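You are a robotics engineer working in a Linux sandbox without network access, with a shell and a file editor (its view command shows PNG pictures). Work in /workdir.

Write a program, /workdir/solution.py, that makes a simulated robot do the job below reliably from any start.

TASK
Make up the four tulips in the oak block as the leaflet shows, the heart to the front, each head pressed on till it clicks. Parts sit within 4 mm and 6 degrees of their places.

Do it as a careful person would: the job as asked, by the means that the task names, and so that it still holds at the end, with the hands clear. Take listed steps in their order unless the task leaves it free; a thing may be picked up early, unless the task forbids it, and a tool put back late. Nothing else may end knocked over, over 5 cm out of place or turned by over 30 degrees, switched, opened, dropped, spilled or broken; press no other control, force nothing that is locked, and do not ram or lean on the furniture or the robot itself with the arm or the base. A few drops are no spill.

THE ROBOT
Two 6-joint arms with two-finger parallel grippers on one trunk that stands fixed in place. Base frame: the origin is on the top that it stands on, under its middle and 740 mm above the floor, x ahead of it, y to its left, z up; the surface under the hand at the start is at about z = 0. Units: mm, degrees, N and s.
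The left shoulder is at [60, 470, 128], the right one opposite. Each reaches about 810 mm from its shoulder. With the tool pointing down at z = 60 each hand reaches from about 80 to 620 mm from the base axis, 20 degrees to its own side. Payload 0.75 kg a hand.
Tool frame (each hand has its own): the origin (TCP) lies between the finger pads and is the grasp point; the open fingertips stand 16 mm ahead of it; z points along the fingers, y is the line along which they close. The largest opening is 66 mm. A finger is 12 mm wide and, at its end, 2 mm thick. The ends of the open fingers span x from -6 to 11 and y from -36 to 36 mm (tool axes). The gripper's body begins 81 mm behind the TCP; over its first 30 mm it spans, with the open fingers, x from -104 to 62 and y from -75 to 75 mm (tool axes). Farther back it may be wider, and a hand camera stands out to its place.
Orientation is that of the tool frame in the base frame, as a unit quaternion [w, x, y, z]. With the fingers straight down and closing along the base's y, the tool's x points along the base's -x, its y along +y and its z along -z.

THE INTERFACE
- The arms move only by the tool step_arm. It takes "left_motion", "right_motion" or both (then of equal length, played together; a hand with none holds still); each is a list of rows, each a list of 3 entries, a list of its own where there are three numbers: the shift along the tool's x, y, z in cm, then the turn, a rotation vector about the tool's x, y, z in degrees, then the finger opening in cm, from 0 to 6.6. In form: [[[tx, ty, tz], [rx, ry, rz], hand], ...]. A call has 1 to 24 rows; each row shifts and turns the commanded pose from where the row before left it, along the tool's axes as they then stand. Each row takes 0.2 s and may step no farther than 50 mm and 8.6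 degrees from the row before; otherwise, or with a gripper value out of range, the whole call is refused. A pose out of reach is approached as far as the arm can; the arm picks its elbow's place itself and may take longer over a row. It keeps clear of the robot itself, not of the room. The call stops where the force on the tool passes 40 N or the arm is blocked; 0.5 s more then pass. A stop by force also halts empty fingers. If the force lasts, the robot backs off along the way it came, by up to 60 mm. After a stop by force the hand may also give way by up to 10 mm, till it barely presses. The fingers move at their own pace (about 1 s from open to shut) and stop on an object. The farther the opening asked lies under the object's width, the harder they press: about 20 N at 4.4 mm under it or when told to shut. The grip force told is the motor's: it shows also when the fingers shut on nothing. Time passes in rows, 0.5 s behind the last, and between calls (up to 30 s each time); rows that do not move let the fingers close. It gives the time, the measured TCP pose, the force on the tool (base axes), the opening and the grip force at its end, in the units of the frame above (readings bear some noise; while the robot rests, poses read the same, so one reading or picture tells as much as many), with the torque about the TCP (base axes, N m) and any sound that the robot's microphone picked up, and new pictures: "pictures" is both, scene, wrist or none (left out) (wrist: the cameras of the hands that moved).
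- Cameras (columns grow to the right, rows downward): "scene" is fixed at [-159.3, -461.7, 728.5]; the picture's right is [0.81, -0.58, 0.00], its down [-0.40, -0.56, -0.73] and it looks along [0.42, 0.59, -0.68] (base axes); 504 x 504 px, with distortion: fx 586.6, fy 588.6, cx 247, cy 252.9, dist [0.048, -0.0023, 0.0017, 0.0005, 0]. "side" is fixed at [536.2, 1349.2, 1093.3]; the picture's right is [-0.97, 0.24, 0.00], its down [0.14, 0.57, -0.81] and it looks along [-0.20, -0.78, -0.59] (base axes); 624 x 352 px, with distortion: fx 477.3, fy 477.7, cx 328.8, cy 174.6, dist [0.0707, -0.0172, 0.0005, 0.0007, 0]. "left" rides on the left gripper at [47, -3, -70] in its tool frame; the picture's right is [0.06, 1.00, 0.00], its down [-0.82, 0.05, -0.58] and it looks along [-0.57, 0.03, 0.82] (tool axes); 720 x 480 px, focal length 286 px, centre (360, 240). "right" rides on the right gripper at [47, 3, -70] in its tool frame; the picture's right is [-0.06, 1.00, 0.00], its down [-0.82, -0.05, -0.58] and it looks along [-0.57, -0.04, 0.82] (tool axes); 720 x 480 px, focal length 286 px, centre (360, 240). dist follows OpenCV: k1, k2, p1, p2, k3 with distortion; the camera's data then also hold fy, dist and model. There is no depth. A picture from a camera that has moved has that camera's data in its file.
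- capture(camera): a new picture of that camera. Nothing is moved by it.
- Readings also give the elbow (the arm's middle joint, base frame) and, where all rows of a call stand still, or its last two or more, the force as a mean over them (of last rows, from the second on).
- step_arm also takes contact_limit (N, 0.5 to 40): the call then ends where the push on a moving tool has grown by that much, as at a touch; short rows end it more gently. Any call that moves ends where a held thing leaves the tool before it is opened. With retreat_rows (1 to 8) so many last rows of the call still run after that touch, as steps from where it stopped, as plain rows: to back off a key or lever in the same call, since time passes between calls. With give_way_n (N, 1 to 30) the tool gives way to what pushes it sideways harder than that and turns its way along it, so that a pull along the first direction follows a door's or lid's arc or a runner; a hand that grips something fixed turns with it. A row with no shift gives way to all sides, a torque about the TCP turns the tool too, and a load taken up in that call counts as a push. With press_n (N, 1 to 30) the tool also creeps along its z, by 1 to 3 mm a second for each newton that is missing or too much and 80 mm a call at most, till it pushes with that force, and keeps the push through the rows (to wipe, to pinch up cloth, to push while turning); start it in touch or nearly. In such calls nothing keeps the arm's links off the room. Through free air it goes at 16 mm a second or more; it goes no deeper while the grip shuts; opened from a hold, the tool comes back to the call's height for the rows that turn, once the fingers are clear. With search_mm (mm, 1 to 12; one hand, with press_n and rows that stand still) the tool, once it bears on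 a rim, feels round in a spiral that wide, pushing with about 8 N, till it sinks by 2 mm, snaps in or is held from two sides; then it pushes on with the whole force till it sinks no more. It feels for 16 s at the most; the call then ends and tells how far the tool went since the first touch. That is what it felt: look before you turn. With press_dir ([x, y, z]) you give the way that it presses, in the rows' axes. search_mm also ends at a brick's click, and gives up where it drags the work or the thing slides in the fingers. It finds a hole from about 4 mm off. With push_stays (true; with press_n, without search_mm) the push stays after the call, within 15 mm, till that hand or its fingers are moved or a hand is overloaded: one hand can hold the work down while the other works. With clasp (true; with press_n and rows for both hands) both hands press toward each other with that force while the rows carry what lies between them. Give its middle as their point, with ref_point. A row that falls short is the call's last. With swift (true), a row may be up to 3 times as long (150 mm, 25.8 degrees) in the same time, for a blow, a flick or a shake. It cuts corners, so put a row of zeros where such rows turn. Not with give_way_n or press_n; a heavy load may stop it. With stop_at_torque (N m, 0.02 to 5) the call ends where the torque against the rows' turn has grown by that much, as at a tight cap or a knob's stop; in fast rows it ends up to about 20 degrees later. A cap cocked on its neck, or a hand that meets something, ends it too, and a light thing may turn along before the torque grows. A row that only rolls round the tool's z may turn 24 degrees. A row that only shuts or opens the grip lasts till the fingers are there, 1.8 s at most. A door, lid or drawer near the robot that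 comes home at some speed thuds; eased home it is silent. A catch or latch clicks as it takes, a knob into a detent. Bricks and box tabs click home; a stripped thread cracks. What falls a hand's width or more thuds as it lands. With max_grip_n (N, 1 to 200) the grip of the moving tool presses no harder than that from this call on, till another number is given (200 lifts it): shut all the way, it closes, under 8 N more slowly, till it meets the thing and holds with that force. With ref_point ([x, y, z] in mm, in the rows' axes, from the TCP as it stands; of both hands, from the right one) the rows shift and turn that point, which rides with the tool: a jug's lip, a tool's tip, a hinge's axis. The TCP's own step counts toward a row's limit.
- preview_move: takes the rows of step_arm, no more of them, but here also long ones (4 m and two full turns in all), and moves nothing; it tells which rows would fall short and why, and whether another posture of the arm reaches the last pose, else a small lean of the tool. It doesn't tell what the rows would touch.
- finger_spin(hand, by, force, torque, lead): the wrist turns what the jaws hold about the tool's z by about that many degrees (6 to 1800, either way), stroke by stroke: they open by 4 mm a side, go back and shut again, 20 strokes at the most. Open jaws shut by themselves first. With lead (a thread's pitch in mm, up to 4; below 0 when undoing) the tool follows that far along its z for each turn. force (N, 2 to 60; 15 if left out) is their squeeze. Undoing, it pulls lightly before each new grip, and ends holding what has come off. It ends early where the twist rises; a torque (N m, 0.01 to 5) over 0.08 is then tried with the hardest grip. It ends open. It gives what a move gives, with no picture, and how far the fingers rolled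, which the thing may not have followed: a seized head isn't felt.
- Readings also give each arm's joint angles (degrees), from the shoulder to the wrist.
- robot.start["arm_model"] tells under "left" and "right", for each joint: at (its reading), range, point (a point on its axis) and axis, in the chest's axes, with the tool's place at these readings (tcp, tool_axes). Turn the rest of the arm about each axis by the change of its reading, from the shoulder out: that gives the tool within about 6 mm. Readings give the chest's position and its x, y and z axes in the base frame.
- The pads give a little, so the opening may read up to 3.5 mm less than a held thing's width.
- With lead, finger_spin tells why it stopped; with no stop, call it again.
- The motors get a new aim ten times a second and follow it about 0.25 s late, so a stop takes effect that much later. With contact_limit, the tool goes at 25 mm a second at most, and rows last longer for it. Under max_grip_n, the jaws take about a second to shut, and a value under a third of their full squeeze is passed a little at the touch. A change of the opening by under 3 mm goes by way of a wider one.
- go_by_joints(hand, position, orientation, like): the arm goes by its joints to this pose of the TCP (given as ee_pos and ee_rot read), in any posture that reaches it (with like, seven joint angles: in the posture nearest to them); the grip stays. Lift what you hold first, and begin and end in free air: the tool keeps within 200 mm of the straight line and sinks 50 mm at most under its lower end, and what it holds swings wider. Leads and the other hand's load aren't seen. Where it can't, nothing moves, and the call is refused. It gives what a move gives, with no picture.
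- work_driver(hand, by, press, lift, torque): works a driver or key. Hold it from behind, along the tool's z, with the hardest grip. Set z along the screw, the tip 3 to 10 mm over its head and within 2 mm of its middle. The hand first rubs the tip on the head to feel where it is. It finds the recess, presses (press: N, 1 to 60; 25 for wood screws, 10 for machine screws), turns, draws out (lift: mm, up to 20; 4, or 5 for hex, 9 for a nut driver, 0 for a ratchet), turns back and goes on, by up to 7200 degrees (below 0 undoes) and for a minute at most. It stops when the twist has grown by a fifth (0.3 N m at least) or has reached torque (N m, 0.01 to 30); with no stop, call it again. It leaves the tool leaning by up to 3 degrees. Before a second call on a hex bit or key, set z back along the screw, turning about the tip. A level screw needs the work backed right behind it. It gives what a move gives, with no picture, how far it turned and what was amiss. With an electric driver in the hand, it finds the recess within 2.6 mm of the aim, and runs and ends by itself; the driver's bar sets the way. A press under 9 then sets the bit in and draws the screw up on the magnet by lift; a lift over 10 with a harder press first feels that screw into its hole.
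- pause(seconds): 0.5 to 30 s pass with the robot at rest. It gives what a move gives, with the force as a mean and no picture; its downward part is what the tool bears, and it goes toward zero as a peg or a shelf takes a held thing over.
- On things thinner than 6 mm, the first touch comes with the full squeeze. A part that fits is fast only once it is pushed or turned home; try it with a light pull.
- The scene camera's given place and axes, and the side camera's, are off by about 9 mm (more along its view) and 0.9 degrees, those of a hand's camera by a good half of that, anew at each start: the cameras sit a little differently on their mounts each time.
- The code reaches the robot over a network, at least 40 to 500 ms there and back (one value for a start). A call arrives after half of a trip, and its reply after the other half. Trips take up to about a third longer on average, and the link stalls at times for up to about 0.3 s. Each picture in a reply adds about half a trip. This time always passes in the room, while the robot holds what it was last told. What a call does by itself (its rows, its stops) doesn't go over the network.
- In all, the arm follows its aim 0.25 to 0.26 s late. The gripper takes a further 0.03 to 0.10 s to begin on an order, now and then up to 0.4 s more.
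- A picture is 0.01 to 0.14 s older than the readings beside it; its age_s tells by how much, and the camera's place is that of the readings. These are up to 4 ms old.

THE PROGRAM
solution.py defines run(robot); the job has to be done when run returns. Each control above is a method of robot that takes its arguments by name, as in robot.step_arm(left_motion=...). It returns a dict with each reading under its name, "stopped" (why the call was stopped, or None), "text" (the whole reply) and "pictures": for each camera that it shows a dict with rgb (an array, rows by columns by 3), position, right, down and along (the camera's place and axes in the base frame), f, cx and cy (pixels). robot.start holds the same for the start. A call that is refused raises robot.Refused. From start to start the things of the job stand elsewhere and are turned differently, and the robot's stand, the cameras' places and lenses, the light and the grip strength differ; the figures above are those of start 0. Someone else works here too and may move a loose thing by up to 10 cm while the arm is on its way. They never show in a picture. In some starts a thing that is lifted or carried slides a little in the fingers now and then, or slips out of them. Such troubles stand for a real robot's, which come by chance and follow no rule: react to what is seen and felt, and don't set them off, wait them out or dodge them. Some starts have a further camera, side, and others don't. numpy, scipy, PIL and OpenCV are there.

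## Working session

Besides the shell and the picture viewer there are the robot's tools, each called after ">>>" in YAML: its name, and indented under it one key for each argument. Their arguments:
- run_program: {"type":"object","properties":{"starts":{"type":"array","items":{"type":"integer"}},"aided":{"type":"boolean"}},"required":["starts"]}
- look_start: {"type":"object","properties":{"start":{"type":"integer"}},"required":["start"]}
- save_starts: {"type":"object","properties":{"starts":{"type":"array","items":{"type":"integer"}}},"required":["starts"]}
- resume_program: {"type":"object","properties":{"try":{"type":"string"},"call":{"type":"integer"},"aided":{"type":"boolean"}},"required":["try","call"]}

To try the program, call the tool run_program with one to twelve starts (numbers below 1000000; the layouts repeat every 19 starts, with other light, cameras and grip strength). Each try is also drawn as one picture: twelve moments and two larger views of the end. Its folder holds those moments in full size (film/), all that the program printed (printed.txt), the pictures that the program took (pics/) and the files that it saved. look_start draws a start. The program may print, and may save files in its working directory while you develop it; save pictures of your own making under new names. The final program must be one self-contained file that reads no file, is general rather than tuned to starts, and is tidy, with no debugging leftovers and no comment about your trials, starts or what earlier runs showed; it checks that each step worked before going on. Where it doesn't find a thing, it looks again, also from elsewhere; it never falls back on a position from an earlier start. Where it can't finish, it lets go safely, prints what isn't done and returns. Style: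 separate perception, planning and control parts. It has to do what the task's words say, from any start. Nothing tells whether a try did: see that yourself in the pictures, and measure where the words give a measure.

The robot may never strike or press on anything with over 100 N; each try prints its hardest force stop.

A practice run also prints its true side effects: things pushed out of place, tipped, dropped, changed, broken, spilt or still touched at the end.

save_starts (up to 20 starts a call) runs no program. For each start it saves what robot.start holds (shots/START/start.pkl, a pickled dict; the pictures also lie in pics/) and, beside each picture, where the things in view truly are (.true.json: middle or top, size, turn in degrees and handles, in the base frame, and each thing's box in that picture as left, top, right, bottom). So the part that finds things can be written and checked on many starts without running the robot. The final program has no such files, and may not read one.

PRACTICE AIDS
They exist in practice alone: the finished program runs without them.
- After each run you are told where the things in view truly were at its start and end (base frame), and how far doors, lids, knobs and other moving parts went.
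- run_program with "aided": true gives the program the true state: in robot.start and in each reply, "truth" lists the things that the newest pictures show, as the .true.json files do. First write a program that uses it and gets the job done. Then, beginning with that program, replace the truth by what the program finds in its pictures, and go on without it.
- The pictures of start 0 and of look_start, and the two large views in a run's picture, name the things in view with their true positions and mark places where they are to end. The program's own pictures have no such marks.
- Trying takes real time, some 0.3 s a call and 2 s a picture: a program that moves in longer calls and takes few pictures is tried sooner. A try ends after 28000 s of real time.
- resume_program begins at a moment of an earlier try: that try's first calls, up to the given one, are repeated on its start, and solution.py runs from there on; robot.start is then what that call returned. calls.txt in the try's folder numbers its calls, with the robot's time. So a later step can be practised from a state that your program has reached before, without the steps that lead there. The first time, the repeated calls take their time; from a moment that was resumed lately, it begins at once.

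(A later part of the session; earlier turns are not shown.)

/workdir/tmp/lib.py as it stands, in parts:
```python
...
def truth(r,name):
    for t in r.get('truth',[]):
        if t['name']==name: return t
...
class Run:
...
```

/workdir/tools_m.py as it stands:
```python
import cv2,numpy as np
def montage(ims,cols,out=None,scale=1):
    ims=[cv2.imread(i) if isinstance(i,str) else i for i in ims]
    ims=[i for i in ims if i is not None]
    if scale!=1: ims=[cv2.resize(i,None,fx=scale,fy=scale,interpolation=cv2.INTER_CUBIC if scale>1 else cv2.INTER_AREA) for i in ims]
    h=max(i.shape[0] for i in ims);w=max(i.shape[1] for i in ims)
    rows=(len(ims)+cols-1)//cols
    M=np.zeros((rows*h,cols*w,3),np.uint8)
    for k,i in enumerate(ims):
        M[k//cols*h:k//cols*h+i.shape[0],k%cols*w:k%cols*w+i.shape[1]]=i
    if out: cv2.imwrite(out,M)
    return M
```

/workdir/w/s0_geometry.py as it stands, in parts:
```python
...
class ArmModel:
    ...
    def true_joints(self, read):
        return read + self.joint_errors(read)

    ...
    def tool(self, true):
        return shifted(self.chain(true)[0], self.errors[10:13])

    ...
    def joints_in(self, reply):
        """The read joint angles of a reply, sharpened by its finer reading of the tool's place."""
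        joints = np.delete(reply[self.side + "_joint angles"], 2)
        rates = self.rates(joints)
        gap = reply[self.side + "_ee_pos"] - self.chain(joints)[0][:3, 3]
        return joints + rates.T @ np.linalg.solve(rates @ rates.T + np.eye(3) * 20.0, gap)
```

```bash
cd /workdir; cat tmp/lib.py; grep -v -E " settle | SW " runs/020_start23/notes.txt | cut -c1-220 | tail -90
```

```text
import sys,glob,pickle,json,time,os
sys.path.insert(0,'/workdir')
from tools_m import montage
for _f in sorted(glob.glob('/workdir/w/s[0-9]*.py')): exec(compile(open(_f).read(),_f,'exec'))
np.set_printoptions(precision=2, suppress=True, linewidth=170)
def truth(r,name):
    for t in r.get('truth',[]):
        if t['name']==name: return t
def draw(view,fits=(),pts=(),scale=1,flip=False):
    im=cv2.resize(view.rgb[...,::-1].copy(),None,fx=scale,fy=scale,interpolation=cv2.INTER_CUBIC)
    def dot(p,c,r=1): cv2.circle(im,tuple(np.round(np.clip((p+.5)*scale-.5,-9e3,9e3)).astype(int)),r,c,-1)
    for f in fits:
        if f is None: continue
        for m in f.marks:
            if m.view is view:
                for p in m.pixels: dot(p,(255,0,255))
    for P in pts:
        for p in view.project(np.atleast_2d(P)): dot(p,(255,255,0))
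    return im[::-1,::-1].copy() if flip else im
class Run:
    def __init__(s,d):
        s.d=sorted(glob.glob(f'/workdir/runs/{d}*'),key=len)[0] if not d.startswith('/') else d; D=pickle.load(open(s.d+'/log.pkl','rb')); s.log=[dict(pictures={},n=i) for i in range(D['log'][0]['n'])]+D['log']; s.notes=D['notes']
        ms=[n for n in s.notes if n[1]=='models']
        if ms:
            s.models={}
            for d in ms[0][2]: m=ArmModel.__new__(ArmModel); m.__dict__.update(d); s.models[m.side]=m
        else: s.models={k:ArmModel(k,s.log[0]) for k in('left','right')}
        s.files={}
        for k in s.models:
            fs=sorted(glob.glob(s.d+f'/pics/*_{k}.png'),key=lambda f:int(os.path.basename(f).split('_')[0])); ns=[r['n'] for r in s.log if k in r['pictures']]
            s.files.update({(n,k):f for n,f in zip(ns[::-1],fs[::-1])})
        c=[n for n in s.notes if n[1]=='calibrate']
        if c: s.models['left'].errors,s.models['right'].errors=c[-1][3]; s.ncal=c[-1][0]; s.block=c[-1][4]
    def view(s,n,side=None):
        r=s.log[n]; side=side or [k for k in r['pictures'] if k in s.models][0]
        r=dict(r); r['pictures']={side:dict(r['pictures'][side],rgb=cv2.imread(s.files[n,side])[...,::-1].copy())}
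        o=s.models['left' if side=='right' else 'right']; T=o.tool(o.true_joints(o.joints_in(r)))
        v=View(s.models[side],r,[place(T,x) for x in hand_solids(r[o.side+'_gripper_width'])]); v.n=n; v.truth=r.get('truth'); return v
    def shots(s,a=1,b=10**9): return [(r['n'],k) for r in s.log if a<=r['n']<=b for k in r['pictures'] if k in s.models]
    def true(s,name,n=None):
        for r in s.log[:None if n is None else n+1][::-1]:
            t=truth(r,name)
            if t: return t
def note(*a): pass
def zoom(v,c,mm,pts=(),marks=(),size=400):
    q=v.project(c); k=size/2/(mm*v.scale(c)); h=size/2
    im=cv2.warpAffine(v.rgb[...,::-1].copy(),np.array([[-k,0,h+q[0]*k],[0,-k,h+q[1]*k]]),(size,size),flags=cv2.INTER_CUBIC)
    for P in pts:
        for u in v.project(np.atleast_2d(P)): cv2.circle(im,tuple(np.round(np.clip(h-(u-q)*k,-9e3,9e3)).astype(int)),1,(255,0,255),-1)
    for m in marks:
        if m.view is v:
            for u in m.pixels: cv2.circle(im,tuple(np.round(h-(u-q)*k).astype(int)),1,(255,255,0),-1)
    return im
def outl(v,T,solids): return place(T,outline(v,T,solids)[0])
def plot(series,title='',size=(260,215)):
    W,H=size; im=np.full((H,W,3),255,np.uint8); xs=np.concatenate([s[0] for s in series]); ys=np.concatenate([s[1] for s in series])
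    x0,x1,y0,y1=xs.min(),xs.max()+1e-6,ys.min(),ys.max()+1e-6
    f=lambda x,y:(int(8+(x-x0)/(x1-x0)*(W-16)),int(H-18-(y-y0)/(y1-y0)*(H-42)))
    cv2.line(im,f(0,y0),f(0,y1),(200,200,200)); cv2.line(im,f(x0,0),f(x1,0),(200,200,200))
    for (x,y),c in zip(series,((200,0,0),(0,0,220),(0,150,0))):
        P=[f(a,b) for a,b in zip(x,y)]
        for a,b in zip(P,P[1:]): cv2.line(im,a,b,c)
        for a in P: cv2.circle(im,a,2,c,-1)
    cv2.putText(im,title,(4,13),0,.42,(0,0,0)); cv2.putText(im,'x %.2f..%.2f y %.2f..%.2f'%(x0,x1,y0,y1),(4,H-4),0,.42,(0,0,0)); cv2.rectangle(im,(0,0),(W-1,H-1),(0,0,0))
    return im
def load_job(run,n):
    class U(pickle.Unpickler):
        def persistent_load(s,k): return None if k=='@robot' else globals()[k]
    return U(open('/workdir/runs/%s/ck_%d.pkl'%(run,n),'rb')).load()
597 t1674 press 5.00 [-1.51 -1.28 -2.69] [-3.1 -4.  -1.6] 0
598 t1675 press 7.50 [ 0.91 -1.4  -3.09] [1.5 1.1 2.4] 0
599 t1676 press 10.00 [-0.99 -1.33 -4.37] [1.2 1.7 3.4] 0
600 t1678 press 12.50 [-1.18 -1.27 -4.79] [4.  5.1 8.1] 0
600 t1678 seated 8.29 0
604 t1689 watch -12.00 57.00 [ 81.68  -2.61 119.51 -65.77  59.6  104.14]
606 t1692 unseen None
607 t1694 unseen None
609 t1706 watch -68.00 57.00 [ 35.02 -10.34 128.53  72.08  28.67 -89.23]
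611 t1709 unseen None
612 t1710 unseen None
613 t1713 SETBACK press_head [0] the pink head would not go on
613 t1713 way 1.78 76.54 9.00 [ 58.33  32.21  57.58  16.56  49.2  -23.81]
618 t1730 watch -28.00 57.00 [ 73.37 -13.66 131.23 -70.62  39.25  94.45]
620 t1734 unseen None
621 t1735 unseen None
622 t1740 watch -12.00 57.00 [ 81.68  -2.61 119.51 -65.77  59.6  104.14]
624 t1743 unseen None
625 t1745 unseen None
627 t1756 watch -68.00 57.00 [ 35.02 -10.34 128.53  72.08  28.67 -89.23]
629 t1759 unseen None
630 t1761 unseen None
631 t1764 SETBACK press_head [0] the pink head would not go on
631 t1764 way 1.78 76.54 9.00 [ 58.33  32.21  57.58  16.56  49.2  -23.81]
636 t1780 watch -28.00 57.00 [ 73.37 -13.66 131.23 -70.62  39.25  94.45]
638 t1784 unseen None
639 t1786 unseen None
640 t1791 watch -12.00 57.00 [ 81.68  -2.61 119.51 -65.77  59.6  104.14]
642 t1794 unseen None
643 t1795 unseen None
645 t1807 watch -68.00 57.00 [ 35.02 -10.34 128.53  72.08  28.67 -89.23]
647 t1810 unseen None
648 t1812 unseen None
649 t1815 SETBACK press_head [0] the pink head would not go on
671 t1886 found pink head T[ 313.7 -186.4   23.4] z[-0.01 -0.99  0.17] x[ 1.   -0.01  0.  ]
671 t1886 grasp [[-0.70, right, pink head, [32.00, 50, -90, 6, 2.19]]]
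675 t1898 again 0.88 1.63 T[ 314.5 -184.9   24. ] z[-0.03 -0.99  0.17] x[ 1.   -0.03 -0.01]
679 t1907 gripped 31.40 [1.71 0.47 1.06]
681 t1912 way 0.00 78.00 9.00 [ 57.31  28.48  66.06  24.87  40.07 -33.18]
686 t1933 watch -28.00 57.00 [ 68.93  -9.3  127.46 -71.76  35.35  93.28]
688 t1937 unseen None
689 t1938 unseen None
690 t1944 watch -12.00 73.00 [ 86.3   -1.36 123.93 -83.36  67.95 118.91]
692 t1948 unseen None
693 t1949 unseen None
695 t1957 watch -44.00 47.00 [ 54.94 -13.1  123.21 -19.44  24.66  25.29]
697 t1960 unseen None
698 t1962 unseen None
699 t1965 SETBACK press_head [0] the pink head would not go on
699 t1965 way 0.03 90.00 9.00 [ 54.03  32.17  59.88  35.95  50.02 -49.99]
703 t1982 watch -20.00 57.00 [ 73.5   -5.14 122.96 -69.75  45.94  98.4 ]
705 t1986 unseen None
706 t1987 unseen None
707 t1991 watch -36.00 57.00 [ 63.01 -12.5  130.69 -71.54  23.68  85.49]
709 t1995 unseen None
710 t1996 unseen None
711 t2002 watch -4.00 73.00 [ 87.84   5.24 115.53 -78.19  76.25 118.42]
713 t2006 unseen None
714 t2008 unseen None
715 t2010 SETBACK press_head [0] the pink head would not go on
715 t2010 way 0.03 90.00 9.00 [ 54.03  32.17  59.88  35.95  50.02 -49.99]
720 t2028 watch -20.00 57.00 [ 73.5   -5.14 122.96 -69.75  45.94  98.4 ]
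722 t2032 unseen None
723 t2033 unseen None
724 t2037 watch -36.00 57.00 [ 63.01 -12.5  130.69 -71.54  23.68  85.49]
726 t2041 unseen None
727 t2042 unseen None
729 t2050 watch -4.00 73.00 [ 87.84   5.24 115.53 -78.19  76.25 118.42]
731 t2053 unseen None
732 t2055 unseen None
733 t2058 SETBACK press_head [0] the pink head would not go on
733 t2058 CRASH Traceback (most recent call last):
  File "solution.py", line 2782, in run
    try: _main(Spy(robot))
         ~~~~~^^^^^^^^^^^^
  File "solution.py", line 2714, in experiment
    job.persist(job.press_head,k); checkpoint(job,'head')
    ~~~~~~~~~~~^^^^^^^^^^^^^^^^^^
  File "solution.py", line 2462, in persist
    raise reason
  File "solution.py", line 2458, in persist
    return step(*arguments)
  File "solution.py", line 2602, in press_head
    top, _ = hands.mate(arm, seat, lambda views: find_stem_top(views, stem), enter)
             ~~~~~~~~~~^^^^^^^^^^^^^^^^^^^^^^^^^^^^^^^^^^^^^^^^^^^^^^^^^^^^^^^^^^^^
  File "solution.py", line 2343, in mate
    raise Trouble(f"the {arm.part.name} would not go on")
<run_path>.Trouble: the pink head would not go on

733 t2058 end cpu 138.04 MB 237 wall 2401.01
```

```bash
cd /workdir; for s in 23 5 28; do echo == $s; grep -E " (press|seated|lower|rubbed|head|SETBACK|CHECKPOINT|off) " runs/020_start$s/notes.txt | awk '/CHECKPOINT swings/{f=1} f' | awk '/CHECKPOINT|press|seated|head|SETBACK/{g=1} g' | cut -c1-130 | grep -v "would not go on" | tail -n +18 | head -70; done
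```

```text
== 23
540 t1531 lower 8 [-0.16 -0.35 -9.09] [-4.9  4.  -0.8]
541 t1533 lower 11 [  0.05  -0.21 -10.48] [-0.7  1.9 -0.9]
566 t1610 off [ 3.44 -3.34 19.68] 1.53 T[357.7  99.4 174.6] z[-0.01  0.01  1.  ] x[ 1.   -0.    0.01]
571 t1620 off [-0.49  0.08 11.83] 0.44 T[357.6  99.3 174.3] z[-0.  0.  1.] x[ 1. -0.  0.]
573 t1623 off [-0.11 -0.25  4.44] 1.40 T[357.6  99.1 174.6] z[-0.    0.01  1.  ] x[1. 0. 0.]
574 t1626 lower 0.00 [ 0.31 -0.02  2.7 ] [2.6 5.9 2.7]
575 t1630 rubbed 0.00 [-0.31  0.76  2.16] [-1.1  0.3 -0.7]
576 t1632 lower 1.50 [0.24 0.77 0.61] [ -8.6 -13.2  -5.6]
577 t1634 lower 3.00 [0.56 1.19 0.31] [4.1 7.5 4.9]
578 t1638 rubbed 3.00 [1.5  0.88 1.84] [-1.1 -2.8 -1.1]
578 t1638 seated -1.84 0
582 t1644 off [1.01 1.74 1.27] 0.72 T[357.6  99.2 174.6] z[-0.  0.  1.] x[ 1. -0.  0.]
587 t1654 off [-0.53 -1.08  0.73] 1.94 T[357.8  99.  175. ] z[-0.    0.01  1.  ] x[ 1. -0.  0.]
592 t1664 off [-0.5  -0.4  -0.66] 1.51 T[358.1  99.3 179.2] z[-0.    0.01  1.  ] x[1. 0. 0.]
593 t1667 lower 0.00 [0.21 0.24 0.21] [4.1 6.1 0.2]
594 t1669 lower 1.50 [-0.55  0.29 -2.69] [ 2.1  3.9 -1.3]
595 t1671 lower 3.00 [-0.57 -0.34 -3.49] [-0.3  0.4 -2.3]
596 t1672 press 2.50 [ 0.03  0.05 -1.86] [4.4 7.5 2.2] 0
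597 t1674 press 5.00 [-1.51 -1.28 -2.69] [-3.1 -4.  -1.6] 0
598 t1675 press 7.50 [ 0.91 -1.4  -3.09] [1.5 1.1 2.4] 0
599 t1676 press 10.00 [-0.99 -1.33 -4.37] [1.2 1.7 3.4] 0
600 t1678 press 12.50 [-1.18 -1.27 -4.79] [4.  5.1 8.1] 0
600 t1678 seated 8.29 0
671 t1886 found pink head T[ 313.7 -186.4   23.4] z[-0.01 -0.99  0.17] x[ 1.   -0.01  0.  ]
== 5
491 t1150 lower -1 [1.27 0.21 1.46] [ 0.8  0.5 -0.2]
492 t1151 lower 2 [ 0.43 -0.13 -1.12] [-0.5  0.1 -1.1]
493 t1153 lower 5 [ 0.36 -0.53 -1.29] [-2.   4.8  2.3]
494 t1156 rubbed 5 [ 0.37 -0.68 -1.2 ] [-2.4 -0.5  2.4]
495 t1158 lower 8 [ 0.84 -0.72 -1.18] [-5.   3.4  4.2]
496 t1162 rubbed 8 [ 0.72 -0.48 -2.42] [-3.   0.8  4.6]
499 t1166 off [-0.53 -0.5   8.12] 1.32 T[354.5  85.1  43.6] z[0. 0. 1.] x[1. 0. 0.]
502 t1170 off [ 0.29 -0.86  4.62] 0.45 T[354.3  85.3  43.4] z[0. 0. 1.] x[1. 0. 0.]
507 t1178 off [-0.16 -0.55  4.1 ] 0.35 T[354.1  85.5  43.2] z[0. 0. 1.] x[1. 0. 0.]
508 t1180 lower -1 [ 0.66 -0.19  2.67] [-1.4  2.9  0.5]
509 t1182 lower 2 [ 0.45 -0.84 -0.3 ] [-1.   1.5  1.1]
510 t1184 lower 5 [ 0.68 -1.05 -0.36] [-4.3  6.2  2.6]
511 t1187 rubbed 5 [ 0.2  -0.7  -1.57] [-1.9 -2.   1.2]
512 t1189 lower 8 [ 0.35 -0.52 -7.06] [-1.7  3.1 -1.1]
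513 t1191 lower 11 [ 0.18 -0.78 -9.26] [-1.7  3.7  0.6]
538 t1261 off [-1.71 -2.74 10.77] 2.15 T[355.   84.3 173.9] z[-0.  0.  1.] x[ 1. -0.  0.]
541 t1265 off [-0.32 -0.33 10.81] 0.59 T[355.3  84.5 173.9] z[-0.    0.01  1.  ] x[1. 0. 0.]
545 t1272 off [ 0.01 -0.48  4.13] 0.24 T[355.1  84.8 173.9] z[0.   0.01 1.  ] x[ 1. -0. -0.]
546 t1274 lower 0.00 [-0.03  0.7   1.24] [-4.1 -5.1 -2.6]
547 t1276 lower 1.50 [ 0.15 -0.22 -0.61] [-5.3 -8.4 -3.7]
548 t1277 lower 3.00 [ 0.43  0.11 -0.88] [ -6.3 -10.2  -3.5]
549 t1278 press 2.50 [-0.74 -0.48 -0.17] [2.6 2.3 4.3] 0
550 t1279 press 5.00 [-0.78 -0.67 -1.79] [1.9 3.4 5.7] 0
551 t1280 press 7.50 [-0.39 -0.92 -1.88] [-1.2 -1.   5.2] 0
552 t1281 press 10.00 [-0.39 -1.14 -3.18] [-3.4 -4.   4.7] 0
553 t1282 press 12.50 [-0.21 -1.01 -6.19] [1.8 1.2 9.4] 1
553 t1282 seated 7.08 1
562 t1304 head 0 0.91 2.07 T[349.2  83.7 169.1] z[-0.02 -0.02  1.  ] x[ 1.   -0.    0.02]
566 t1319 head 0 0.90 0.51 T[353.6  85.6 167.5] z[ 0.02 -0.02  1.  ] x[ 1.    0.   -0.02]
566 t1319 CHECKPOINT head
570 t1332 SETBACK press_head [1] the white head is no longer where it was
587 t1379 found white head T[ 293.9 -188.5   16.2] z[0.96 0.1  0.27] x[ 0.27  0.   -0.96]
587 t1379 SETBACK press_head [1] there is no room to grasp the white head
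587 t1379 SETBACK press_head [1] there is no room to grasp the white head
587 t1379 SETBACK press_head [1] there is no room to grasp the white head
587 t1379 SETBACK press_head [1] there is no room to grasp the white head
587 t1379 SETBACK press_head [1] there is no room to grasp the white head
== 28
524 t1517 lower 5 [-0.35 -0.49 -3.98] [-1.2  1.1  0.3]
525 t1519 lower 8 [-0.18  0.31 -8.77] [ 0.7 -3.  -1.3]
526 t1521 lower 11 [-0.34 -0.43 -9.79] [-1.2  5.2  0.1]
551 t1602 off [-3.07  1.17 12.91] 1.76 T[335.1 115.2 174.5] z[-0.  0.  1.] x[ 1. -0.  0.]
555 t1610 off [-0.79 -0.04 10.03] 0.36 T[335.4 115.1 174.3] z[-0.    0.01  1.  ] x[ 1. -0.  0.]
560 t1621 off [-0.93  1.04  5.  ] 1.47 T[335.5 115.2 174.2] z[0.   0.01 1.  ] x[ 1. -0. -0.]
565 t1631 off [-0.29 -0.14  3.83] 0.84 T[335.3 115.3 174.5] z[-0.  0.  1.] x[1. 0. 0.]
566 t1633 lower 0.00 [ 0.2  -0.21  0.53] [-0.1  0.2 -0.9]
567 t1636 lower 1.50 [0.06 0.81 0.52] [5.  7.5 2. ]
568 t1638 lower 3.00 [ 0.02  0.95 -0.96] [2.  5.7 0.2]
569 t1639 press 2.50 [ 0.9  -0.99 -0.74] [2.5 5.4 0.9] 0
570 t1640 press 5.00 [-1.19 -0.45 -0.58] [1.7 4.6 3.1] 0
571 t1642 press 7.50 [-0.36 -1.06 -0.88] [6.2 9.2 8.8] 0
572 t1643 press 10.00 [-0.13 -0.31 -1.29] [ 7.2 10.8 12. ] 0
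573 t1644 press 12.50 [-1.37 -0.24 -1.25] [ 3.7  9.8 11.7] 0
574 t1646 press 15.00 [-1.19 -1.44 -1.53] [ 3.9  7.3 12.7] 0
575 t1647 press 17.50 [-0.47 -1.29 -1.58] [ 4.9  7.7 16.5] 0
576 t1648 press 20.00 [-0.57 -1.7  -2.57] [ 0.   0.7 14.2] 0
576 t1648 seated 3.53 0
580 t1655 off [-4.43 -1.6  17.17] 1.53 T[339.1 116.9 173.9] z[0.02 0.02 1.  ] x[ 1.   -0.   -0.02]
585 t1665 off [-0.31 -0.03 11.9 ] 1.01 T[338.9 116.8 174. ] z[0.02 0.02 1.  ] x[ 1.   -0.   -0.02]
590 t1675 off [-0.6  -0.18  4.16] 2.53 T[339.1 117.4 174.7] z[0.02 0.02 1.  ] x[ 1.   -0.   -0.02]
591 t1678 lower 0.00 [0.08 1.48 2.1 ] [2.1 3.4 1.1]
592 t1680 lower 1.50 [ 0.35  0.85 -0.49] [4.2 5.6 2.4]
593 t1682 lower 3.00 [-0.86  1.52 -0.46] [-0.8  0.2 -0.4]
594 t1686 rubbed 3.00 [-0.    0.83 -0.62] [-2.5 -5.3 -3.4]
595 t1688 press 2.50 [-0.28  0.27  0.15] [-1.3 -1.9  1.2] 0
596 t1689 press 5.00 [-0.94 -0.18 -0.72] [2.2 3.1 4.8] 0
597 t1690 press 7.50 [ 0.36 -1.22 -1.53] [-1.5 -1.7  5. ] 0
598 t1692 press 10.00 [-0.77 -1.46 -1.93] [-3.6 -5.5  4.8] 0
599 t1693 press 12.50 [-1.   -1.04 -4.43] [0.1 0.3 7.2] 0
600 t1694 press 15.00 [  0.36  -3.5  -16.21] [3.6 4.1 7.1] 0
600 t1694 seated 16.88 0
607 t1711 SETBACK press_head [0] the pink head has turned in the fingers
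614 t1735 off [ 7.65 -0.92  8.85] 2.51 T[330.7 114.4 173.4] z[-0.03  0.04  1.  ] x[1.   0.   0.03]
619 t1745 off [ 2.17 -0.85 11.53] 3.25 T[330.6 114.3 173.5] z[-0.02  0.05  1.  ] x[1.   0.   0.02]
632 t1784 off [ 2.85 -2.92 18.38] 2.49 T[333.9 115.7 174.4] z[0. 0. 1.] x[ 1. -0. -0.]
641 t1815 off [ 5.11  0.32 12.98] 2.55 T[330.9 113.9 173.8] z[-0.02  0.01  1.  ] x[1.   0.   0.02]
644 t1821 off [ 1.99 -0.21 10.76] 3.04 T[330.8 114.1 173.9] z[-0.02  0.01  1.  ] x[1.   0.   0.02]
647 t1826 off [0.15 0.19 3.75] 1.35 T[330.8 114.  173.7] z[-0.03  0.01  1.  ] x[1.   0.   0.03]
648 t1829 lower 0.00 [0.52 0.62 2.92] [0.6 2.1 1.6]
649 t1833 rubbed 0.00 [1.56 0.81 1.87] [1.5 0.1 0.9]
650 t1835 lower 1.50 [0.98 1.06 1.92] [1.8 2.2 2. ]
651 t1839 rubbed 1.50 [ 1.18  0.36 -1.05] [-4.6 -7.4 -2.9]
652 t1841 lower 3.00 [ 0.76  0.63 -1.  ] [-7.  -8.  -0.9]
653 t1842 press 2.50 [ 0.08 -0.19 -0.46] [1.3 0.6 2. ] 0
654 t1843 press 5.00 [ 0.29 -0.15 -0.68] [4.1 5.1 7.1] 0
655 t1845 press 7.50 [-0.61 -0.99 -2.05] [0.  0.1 6. ] 0
656 t1846 press 10.00 [-1.18 -1.51 -4.89] [ 0.6 -0.5  7.2] 1
656 t1846 seated 5.87 1
665 t1873 head 0 0.87 1.78 T[326.  114.1 168.8] z[0.02 0.05 1.  ] x[ 1.   -0.   -0.02]
669 t1887 head 0 0.81 0.51 T[330.2 115.5 167.5] z[-0.02  0.03  1.  ] x[1.   0.   0.02]
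669 t1887 CHECKPOINT head
684 t1939 off [-3.28 -4.65 12.33] 6.32 T[337.3  62.2 224.1] z[-0.    0.01  1.  ] x[1. 0. 0.]
687 t1945 off [-0.01  1.46 10.8 ] 7.47 T[337.1  62.1 223.8] z[-0.    0.01  1.  ] x[ 1. -0.  0.]
690 t1951 off [-0.74 -2.57 10.2 ] 4.67 T[337.3  63.1 224.6] z[-0.    0.01  1.  ] x[1. 0. 0.]
695 t1961 off [0.69 2.43 8.78] 5.34 T[337.3  62.3 224.4] z[-0.    0.01  1.  ] x[ 1. -0.  0.]
700 t1972 SETBACK press_head [1] the white head has turned in the fingers
712 t2009 off [ 1.05 -0.31 10.49] 1.59 T[337.3  62.1 223.8] z[0.   0.01 1.  ] x[ 1. -0. -0.]
716 t2017 off [ 0.13 -0.53  4.36] 1.82 T[337.2  62.2 223.4] z[0.   0.01 1.  ] x[ 1.  0. -0.]
717 t2020 lower 0.00 [ 0.01 -0.32 -0.13] [ 1.2  2.9 -1.5]
718 t2022 lower 1.50 [ 0.93 -0.02 -0.56] [ 5.6 10.6  4.8]
719 t2024 lower 3.00 [ 0.81  0.1  -1.13] [ 1.   1.2 -1.9]
720 t2025 press 2.50 [ 0.1  -0.2  -0.15] [2.4 4.3 2.7] 0
721 t2027 press 5.00 [-0.83 -0.61 -1.81] [1.2 3.6 2.9] 0
722 t2028 press 7.50 [-0.27 -1.48 -2.39] [2.6 5.7 5.9] 0
723 t2029 press 10.00 [-0.64 -2.35 -5.33] [1.1 1.2 5.2] 1
723 t2029 seated 6.48 1
731 t2051 head 1 0.65 1.07 T[333.9  60.9 218.1] z[ 0.05 -0.03  1.  ] x[ 1.    0.   -0.05]
735 t2066 head 1 0.60 0.28 T[336.2  62.  217.3] z[-0.01 -0.05  1.  ] x[ 1.   -0.    0.01]
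```

```bash
cd /workdir; cat > tmp/hp.py <<'E'
from lib import *
R=Run(sys.argv[1]); a,b=int(sys.argv[2]),int(sys.argv[3]); hn=sys.argv[4]+' tulip head'; sn=sys.argv[5]
for r in R.log[a:b+1]:
    h,s=truth(r,hn),truth(r,sn); heard=[l for l in r['text'].splitlines() if l.startswith('heard')]
    m=R.models['right']; T=m.tool(m.true_joints(m.joints_in(r)))
    print(r['n'],'%.0f'%r['time_s'],T[:3,3].round(1),'w%.1f'%r['right_gripper_width'],h and (h['centre'],h['tilt']),s and (s['centre'],s['tilt']),heard or '',r['stopped'] or '',list(r['pictures']) or '')
E
cd tmp; python3 hp.py 020_start23 571 603 pink "short stem"; python3 hp.py 020_start28 564 601 pink "short stem"
```

```text
571 1620 [357.3  99.3 219.9] w31.3 ([355.0, 103.0, 213.0], 4) ([355.0, 103.0, 93.0], 0)   ['right', 'left']
572 1622 [357.9  99.6 212.2] w31.3 ([355.0, 103.0, 206.0], 3) ([355.0, 103.0, 93.0], 0)   
573 1623 [358.   99.6 212.4] w31.3 ([355.0, 103.0, 206.0], 3) ([355.0, 103.0, 93.0], 0)   ['right', 'left']
574 1626 [358.2  99.9 210.7] w31.3 ([355.0, 104.0, 204.0], 3) ([355.0, 103.0, 93.0], 0)   
575 1630 [357.7 100.6 210.1] w31.3 ([355.0, 104.0, 204.0], 3) ([355.0, 103.0, 93.0], 0)   
576 1632 [358.3 100.8 208.6] w31.3 ([355.0, 104.0, 202.0], 3) ([355.0, 103.0, 93.0], 0)   
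577 1634 [358.6 101.2 208.3] w31.3 ([356.0, 105.0, 202.0], 3) ([355.0, 103.0, 93.0], 0)   
578 1638 [359.4 100.9 209.8] w31.3 ([357.0, 104.0, 204.0], 2) ([355.0, 103.0, 93.0], 0)   
579 1639 [359.3 101.1 210.3] w31.3 ([357.0, 105.0, 204.0], 2) ([355.0, 103.0, 93.0], 0)   
580 1640 [359.6 101.3 210.8] w31.3 ([357.0, 105.0, 204.0], 2) ([355.0, 103.0, 93.0], 0)   ['right', 'left']
581 1643 [358.6 100.9 209.1] w31.3 ([356.0, 104.0, 203.0], 3) ([355.0, 103.0, 93.0], 0)   
582 1644 [358.6 101.1 209.6] w31.3 ([356.0, 104.0, 203.0], 3) ([355.0, 103.0, 93.0], 0)   ['right', 'left']
583 1646 [358.4 100.9 208. ] w31.3 ([356.0, 104.0, 202.0], 3) ([355.0, 103.0, 92.0], 0)   
584 1649 [358.3  99.7 209.8] w31.3 ([355.0, 103.0, 204.0], 2) ([355.0, 102.0, 93.0], 0)   
585 1651 [358.   99.5 209.8] w31.3 ([355.0, 103.0, 203.0], 2) ([355.0, 103.0, 93.0], 0)   
586 1653 [357.9  99.  209. ] w31.3 ([355.0, 102.0, 203.0], 2) ([355.0, 103.0, 93.0], 0)   
587 1654 [357.8  98.9 209. ] w31.3 ([355.0, 102.0, 203.0], 2) ([355.0, 103.0, 93.0], 0)   ['right', 'left']
588 1657 [357.2  98.7 208.4] w31.3 ([354.0, 102.0, 202.0], 3) ([355.0, 104.0, 93.0], 0)   
589 1659 [357.2  99.1 209.7] w31.3 ([355.0, 103.0, 203.0], 4) ([355.0, 103.0, 95.0], 1)   
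590 1661 [357.9  98.3 211.1] w31.3 ([355.0, 102.0, 205.0], 4) ([356.0, 103.0, 96.0], 0)   
591 1663 [357.5  98.6 211.9] w31.3 ([355.0, 102.0, 206.0], 4) ([355.0, 104.0, 97.0], 0)   
592 1664 [357.5  98.6 212.1] w31.3 ([355.0, 102.0, 206.0], 4) ([355.0, 104.0, 97.0], 0)   ['right', 'left']
593 1667 [358.3  99.  213. ] w31.3 ([356.0, 103.0, 207.0], 4) ([356.0, 104.0, 98.0], 1)   
594 1669 [357.6  99.  210. ] w31.3 ([355.0, 103.0, 204.0], 4) ([356.0, 104.0, 95.0], 1)   
595 1671 [357.6  98.5 209.3] w31.3 ([355.0, 102.0, 203.0], 4) ([355.0, 104.0, 94.0], 1)   
596 1672 [357.6  98.5 207.4] w31.3 ([355.0, 102.0, 201.0], 4) ([355.0, 103.0, 92.0], 1)   
597 1674 [356.4  97.4 206.6] w31.3 ([354.0, 101.0, 200.0], 3) ([355.0, 103.0, 92.0], 0)   
598 1675 [358.5  97.3 206.2] w31.3 ([356.0, 101.0, 200.0], 4) ([356.0, 103.0, 92.0], 0)   
599 1676 [356.8  97.4 204.9] w31.3 ([354.0, 101.0, 199.0], 4) ([355.0, 103.0, 92.0], 0)   
600 1678 [356.7  97.4 204.5] w31.3 ([354.0, 101.0, 198.0], 3) ([355.0, 103.0, 92.0], 0)   
601 1679 [355.5  97.9 205. ] w31.3 ([353.0, 101.0, 199.0], 3) ([354.0, 103.0, 93.0], 1)   
602 1680 [355.6  97.7 205.4] w31.3 ([353.0, 102.0, 199.0], 4) ([354.0, 103.0, 93.0], 1)   ['right', 'left']
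603 1684 [357.8  99.5 230.3] w31.3 ([355.0, 103.0, 224.0], 3) ([356.0, 104.0, 118.0], 0)   
564 1630 [334.  114.6 211.5] w31.4 ([329.0, 115.0, 206.0], 4) ([330.0, 116.0, 93.0], 0)   
565 1631 [334.  114.6 211.7] w31.4 ([329.0, 115.0, 207.0], 4) ([330.0, 116.0, 93.0], 0)   ['right', 'left']
566 1633 [334.4 114.4 208.4] w31.4 ([329.0, 115.0, 203.0], 4) ([330.0, 116.0, 93.0], 0)   
567 1636 [334.1 115.2 208.3] w31.4 ([329.0, 116.0, 203.0], 4) ([330.0, 116.0, 93.0], 0)   
568 1638 [334.2 115.2 206.8] w31.4 ([329.0, 116.0, 201.0], 4) ([331.0, 118.0, 93.0], 1)   
569 1639 [335.2 114.3 206.1] w31.4 ([330.0, 115.0, 201.0], 4) ([331.0, 117.0, 92.0], 2)   
570 1640 [333.3 114.8 206.3] w31.4 ([328.0, 116.0, 201.0], 4) ([330.0, 118.0, 92.0], 1)   
571 1642 [334.  114.3 206. ] w31.4 ([328.0, 115.0, 201.0], 4) ([331.0, 117.0, 92.0], 1)   
572 1643 [334.2 114.8 205.6] w31.4 ([328.0, 116.0, 200.0], 4) ([331.0, 118.0, 92.0], 2)   
573 1644 [333.  114.8 205.6] w31.4 ([327.0, 116.0, 200.0], 4) ([330.0, 118.0, 92.0], 1)   
574 1646 [333.1 113.8 205.3] w31.4 ([327.0, 115.0, 200.0], 4) ([331.0, 117.0, 92.0], 1)   
575 1647 [333.6 113.9 205.3] w31.4 ([328.0, 115.0, 200.0], 5) ([331.0, 117.0, 92.0], 1)   
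576 1648 [333.5 113.3 204.3] w31.3 ([328.0, 115.0, 200.0], 6) ([332.0, 117.0, 92.0], 1)   
577 1650 [333.2 113.4 205.1] w31.1 ([328.0, 115.0, 201.0], 5) ([332.0, 117.0, 92.0], 2)   
578 1651 [333.2 113.6 205.5] w31.1 ([328.0, 115.0, 201.0], 5) ([332.0, 117.0, 93.0], 2)   ['right', 'left']
579 1654 [334.3 115.5 223.7] w31.1 ([329.0, 116.0, 220.0], 4) ([332.0, 117.0, 93.0], 2)   
580 1655 [334.1 115.5 223.6] w31.1 ([329.0, 116.0, 220.0], 4) ([332.0, 117.0, 93.0], 2)   ['right', 'left']
581 1658 [338.5 116.2 221.5] w31.1 ([333.0, 117.0, 217.0], 3) ([332.0, 117.0, 93.0], 2)   
582 1660 [339.2 117.5 218.9] w31.1 ([334.0, 118.0, 215.0], 2) ([332.0, 117.0, 93.0], 2)   
583 1662 [339.7 117.5 219. ] w31.1 ([334.0, 118.0, 215.0], 3) ([332.0, 117.0, 93.0], 2)   
584 1664 [338.7 117.3 217.7] w31.1 ([333.0, 118.0, 214.0], 2) ([332.0, 117.0, 93.0], 2)   
585 1665 [338.7 117.3 218.1] w31.1 ([333.0, 118.0, 214.0], 2) ([332.0, 117.0, 93.0], 2)   ['right', 'left']
586 1668 [337.8 118.8 210.4] w31.1 ([332.0, 119.0, 206.0], 2) ([332.0, 117.0, 93.0], 2)   
587 1670 [338.4 118.  210.3] w31.1 ([333.0, 119.0, 206.0], 2) ([332.0, 117.0, 93.0], 2)   
588 1672 [338.7 119.  211.7] w31.1 ([333.0, 120.0, 208.0], 1) ([332.0, 117.0, 93.0], 2)   
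589 1674 [339.  117.8 210.9] w31.1 ([333.0, 119.0, 207.0], 1) ([332.0, 117.0, 93.0], 2)   
590 1675 [339.2 117.9 211.1] w31.1 ([334.0, 119.0, 207.0], 1) ([332.0, 117.0, 93.0], 2)   ['right', 'left']
591 1678 [339.5 119.6 209. ] w31.1 ([334.0, 120.0, 205.0], 2) ([329.0, 116.0, 93.0], 0)   
592 1680 [339.9 119.2 206.4] w31.1 ([334.0, 120.0, 202.0], 2) ([330.0, 116.0, 93.0], 0)   
593 1682 [338.8 119.8 206.4] w31.1 ([333.0, 120.0, 202.0], 1) ([330.0, 116.0, 93.0], 0)   
594 1686 [339.5 119.3 206.3] w31.1 ([334.0, 120.0, 202.0], 2) ([330.0, 116.0, 93.0], 0)   
595 1688 [339.4 119.5 206.4] w31.1 ([334.0, 120.0, 202.0], 1) ([330.0, 116.0, 93.0], 0)   
596 1689 [338.9 119.1 205.5] w31.1 ([333.0, 120.0, 201.0], 1) ([329.0, 116.0, 92.0], 0)   
597 1690 [340.  118.2 204.7] w31.1 ([334.0, 119.0, 201.0], 3) ([330.0, 115.0, 92.0], 1)   
598 1692 [339.  118.  204.3] w31.1 ([333.0, 119.0, 201.0], 5) ([329.0, 115.0, 92.0], 1)   
599 1693 [338.8 118.5 201.8] w31.1 ([333.0, 119.0, 199.0], 13) ([329.0, 113.0, 92.0], 3)   
600 1694 [340.5 116.8 190. ] w31.0 ([335.0, 118.0, 188.0], 14) ([327.0, 115.0, 92.0], 3)   
601 1696 [341.6 116.3 189.4] w31.0 ([336.0, 117.0, 187.0], 15) ([326.0, 115.0, 92.0], 3)   
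```

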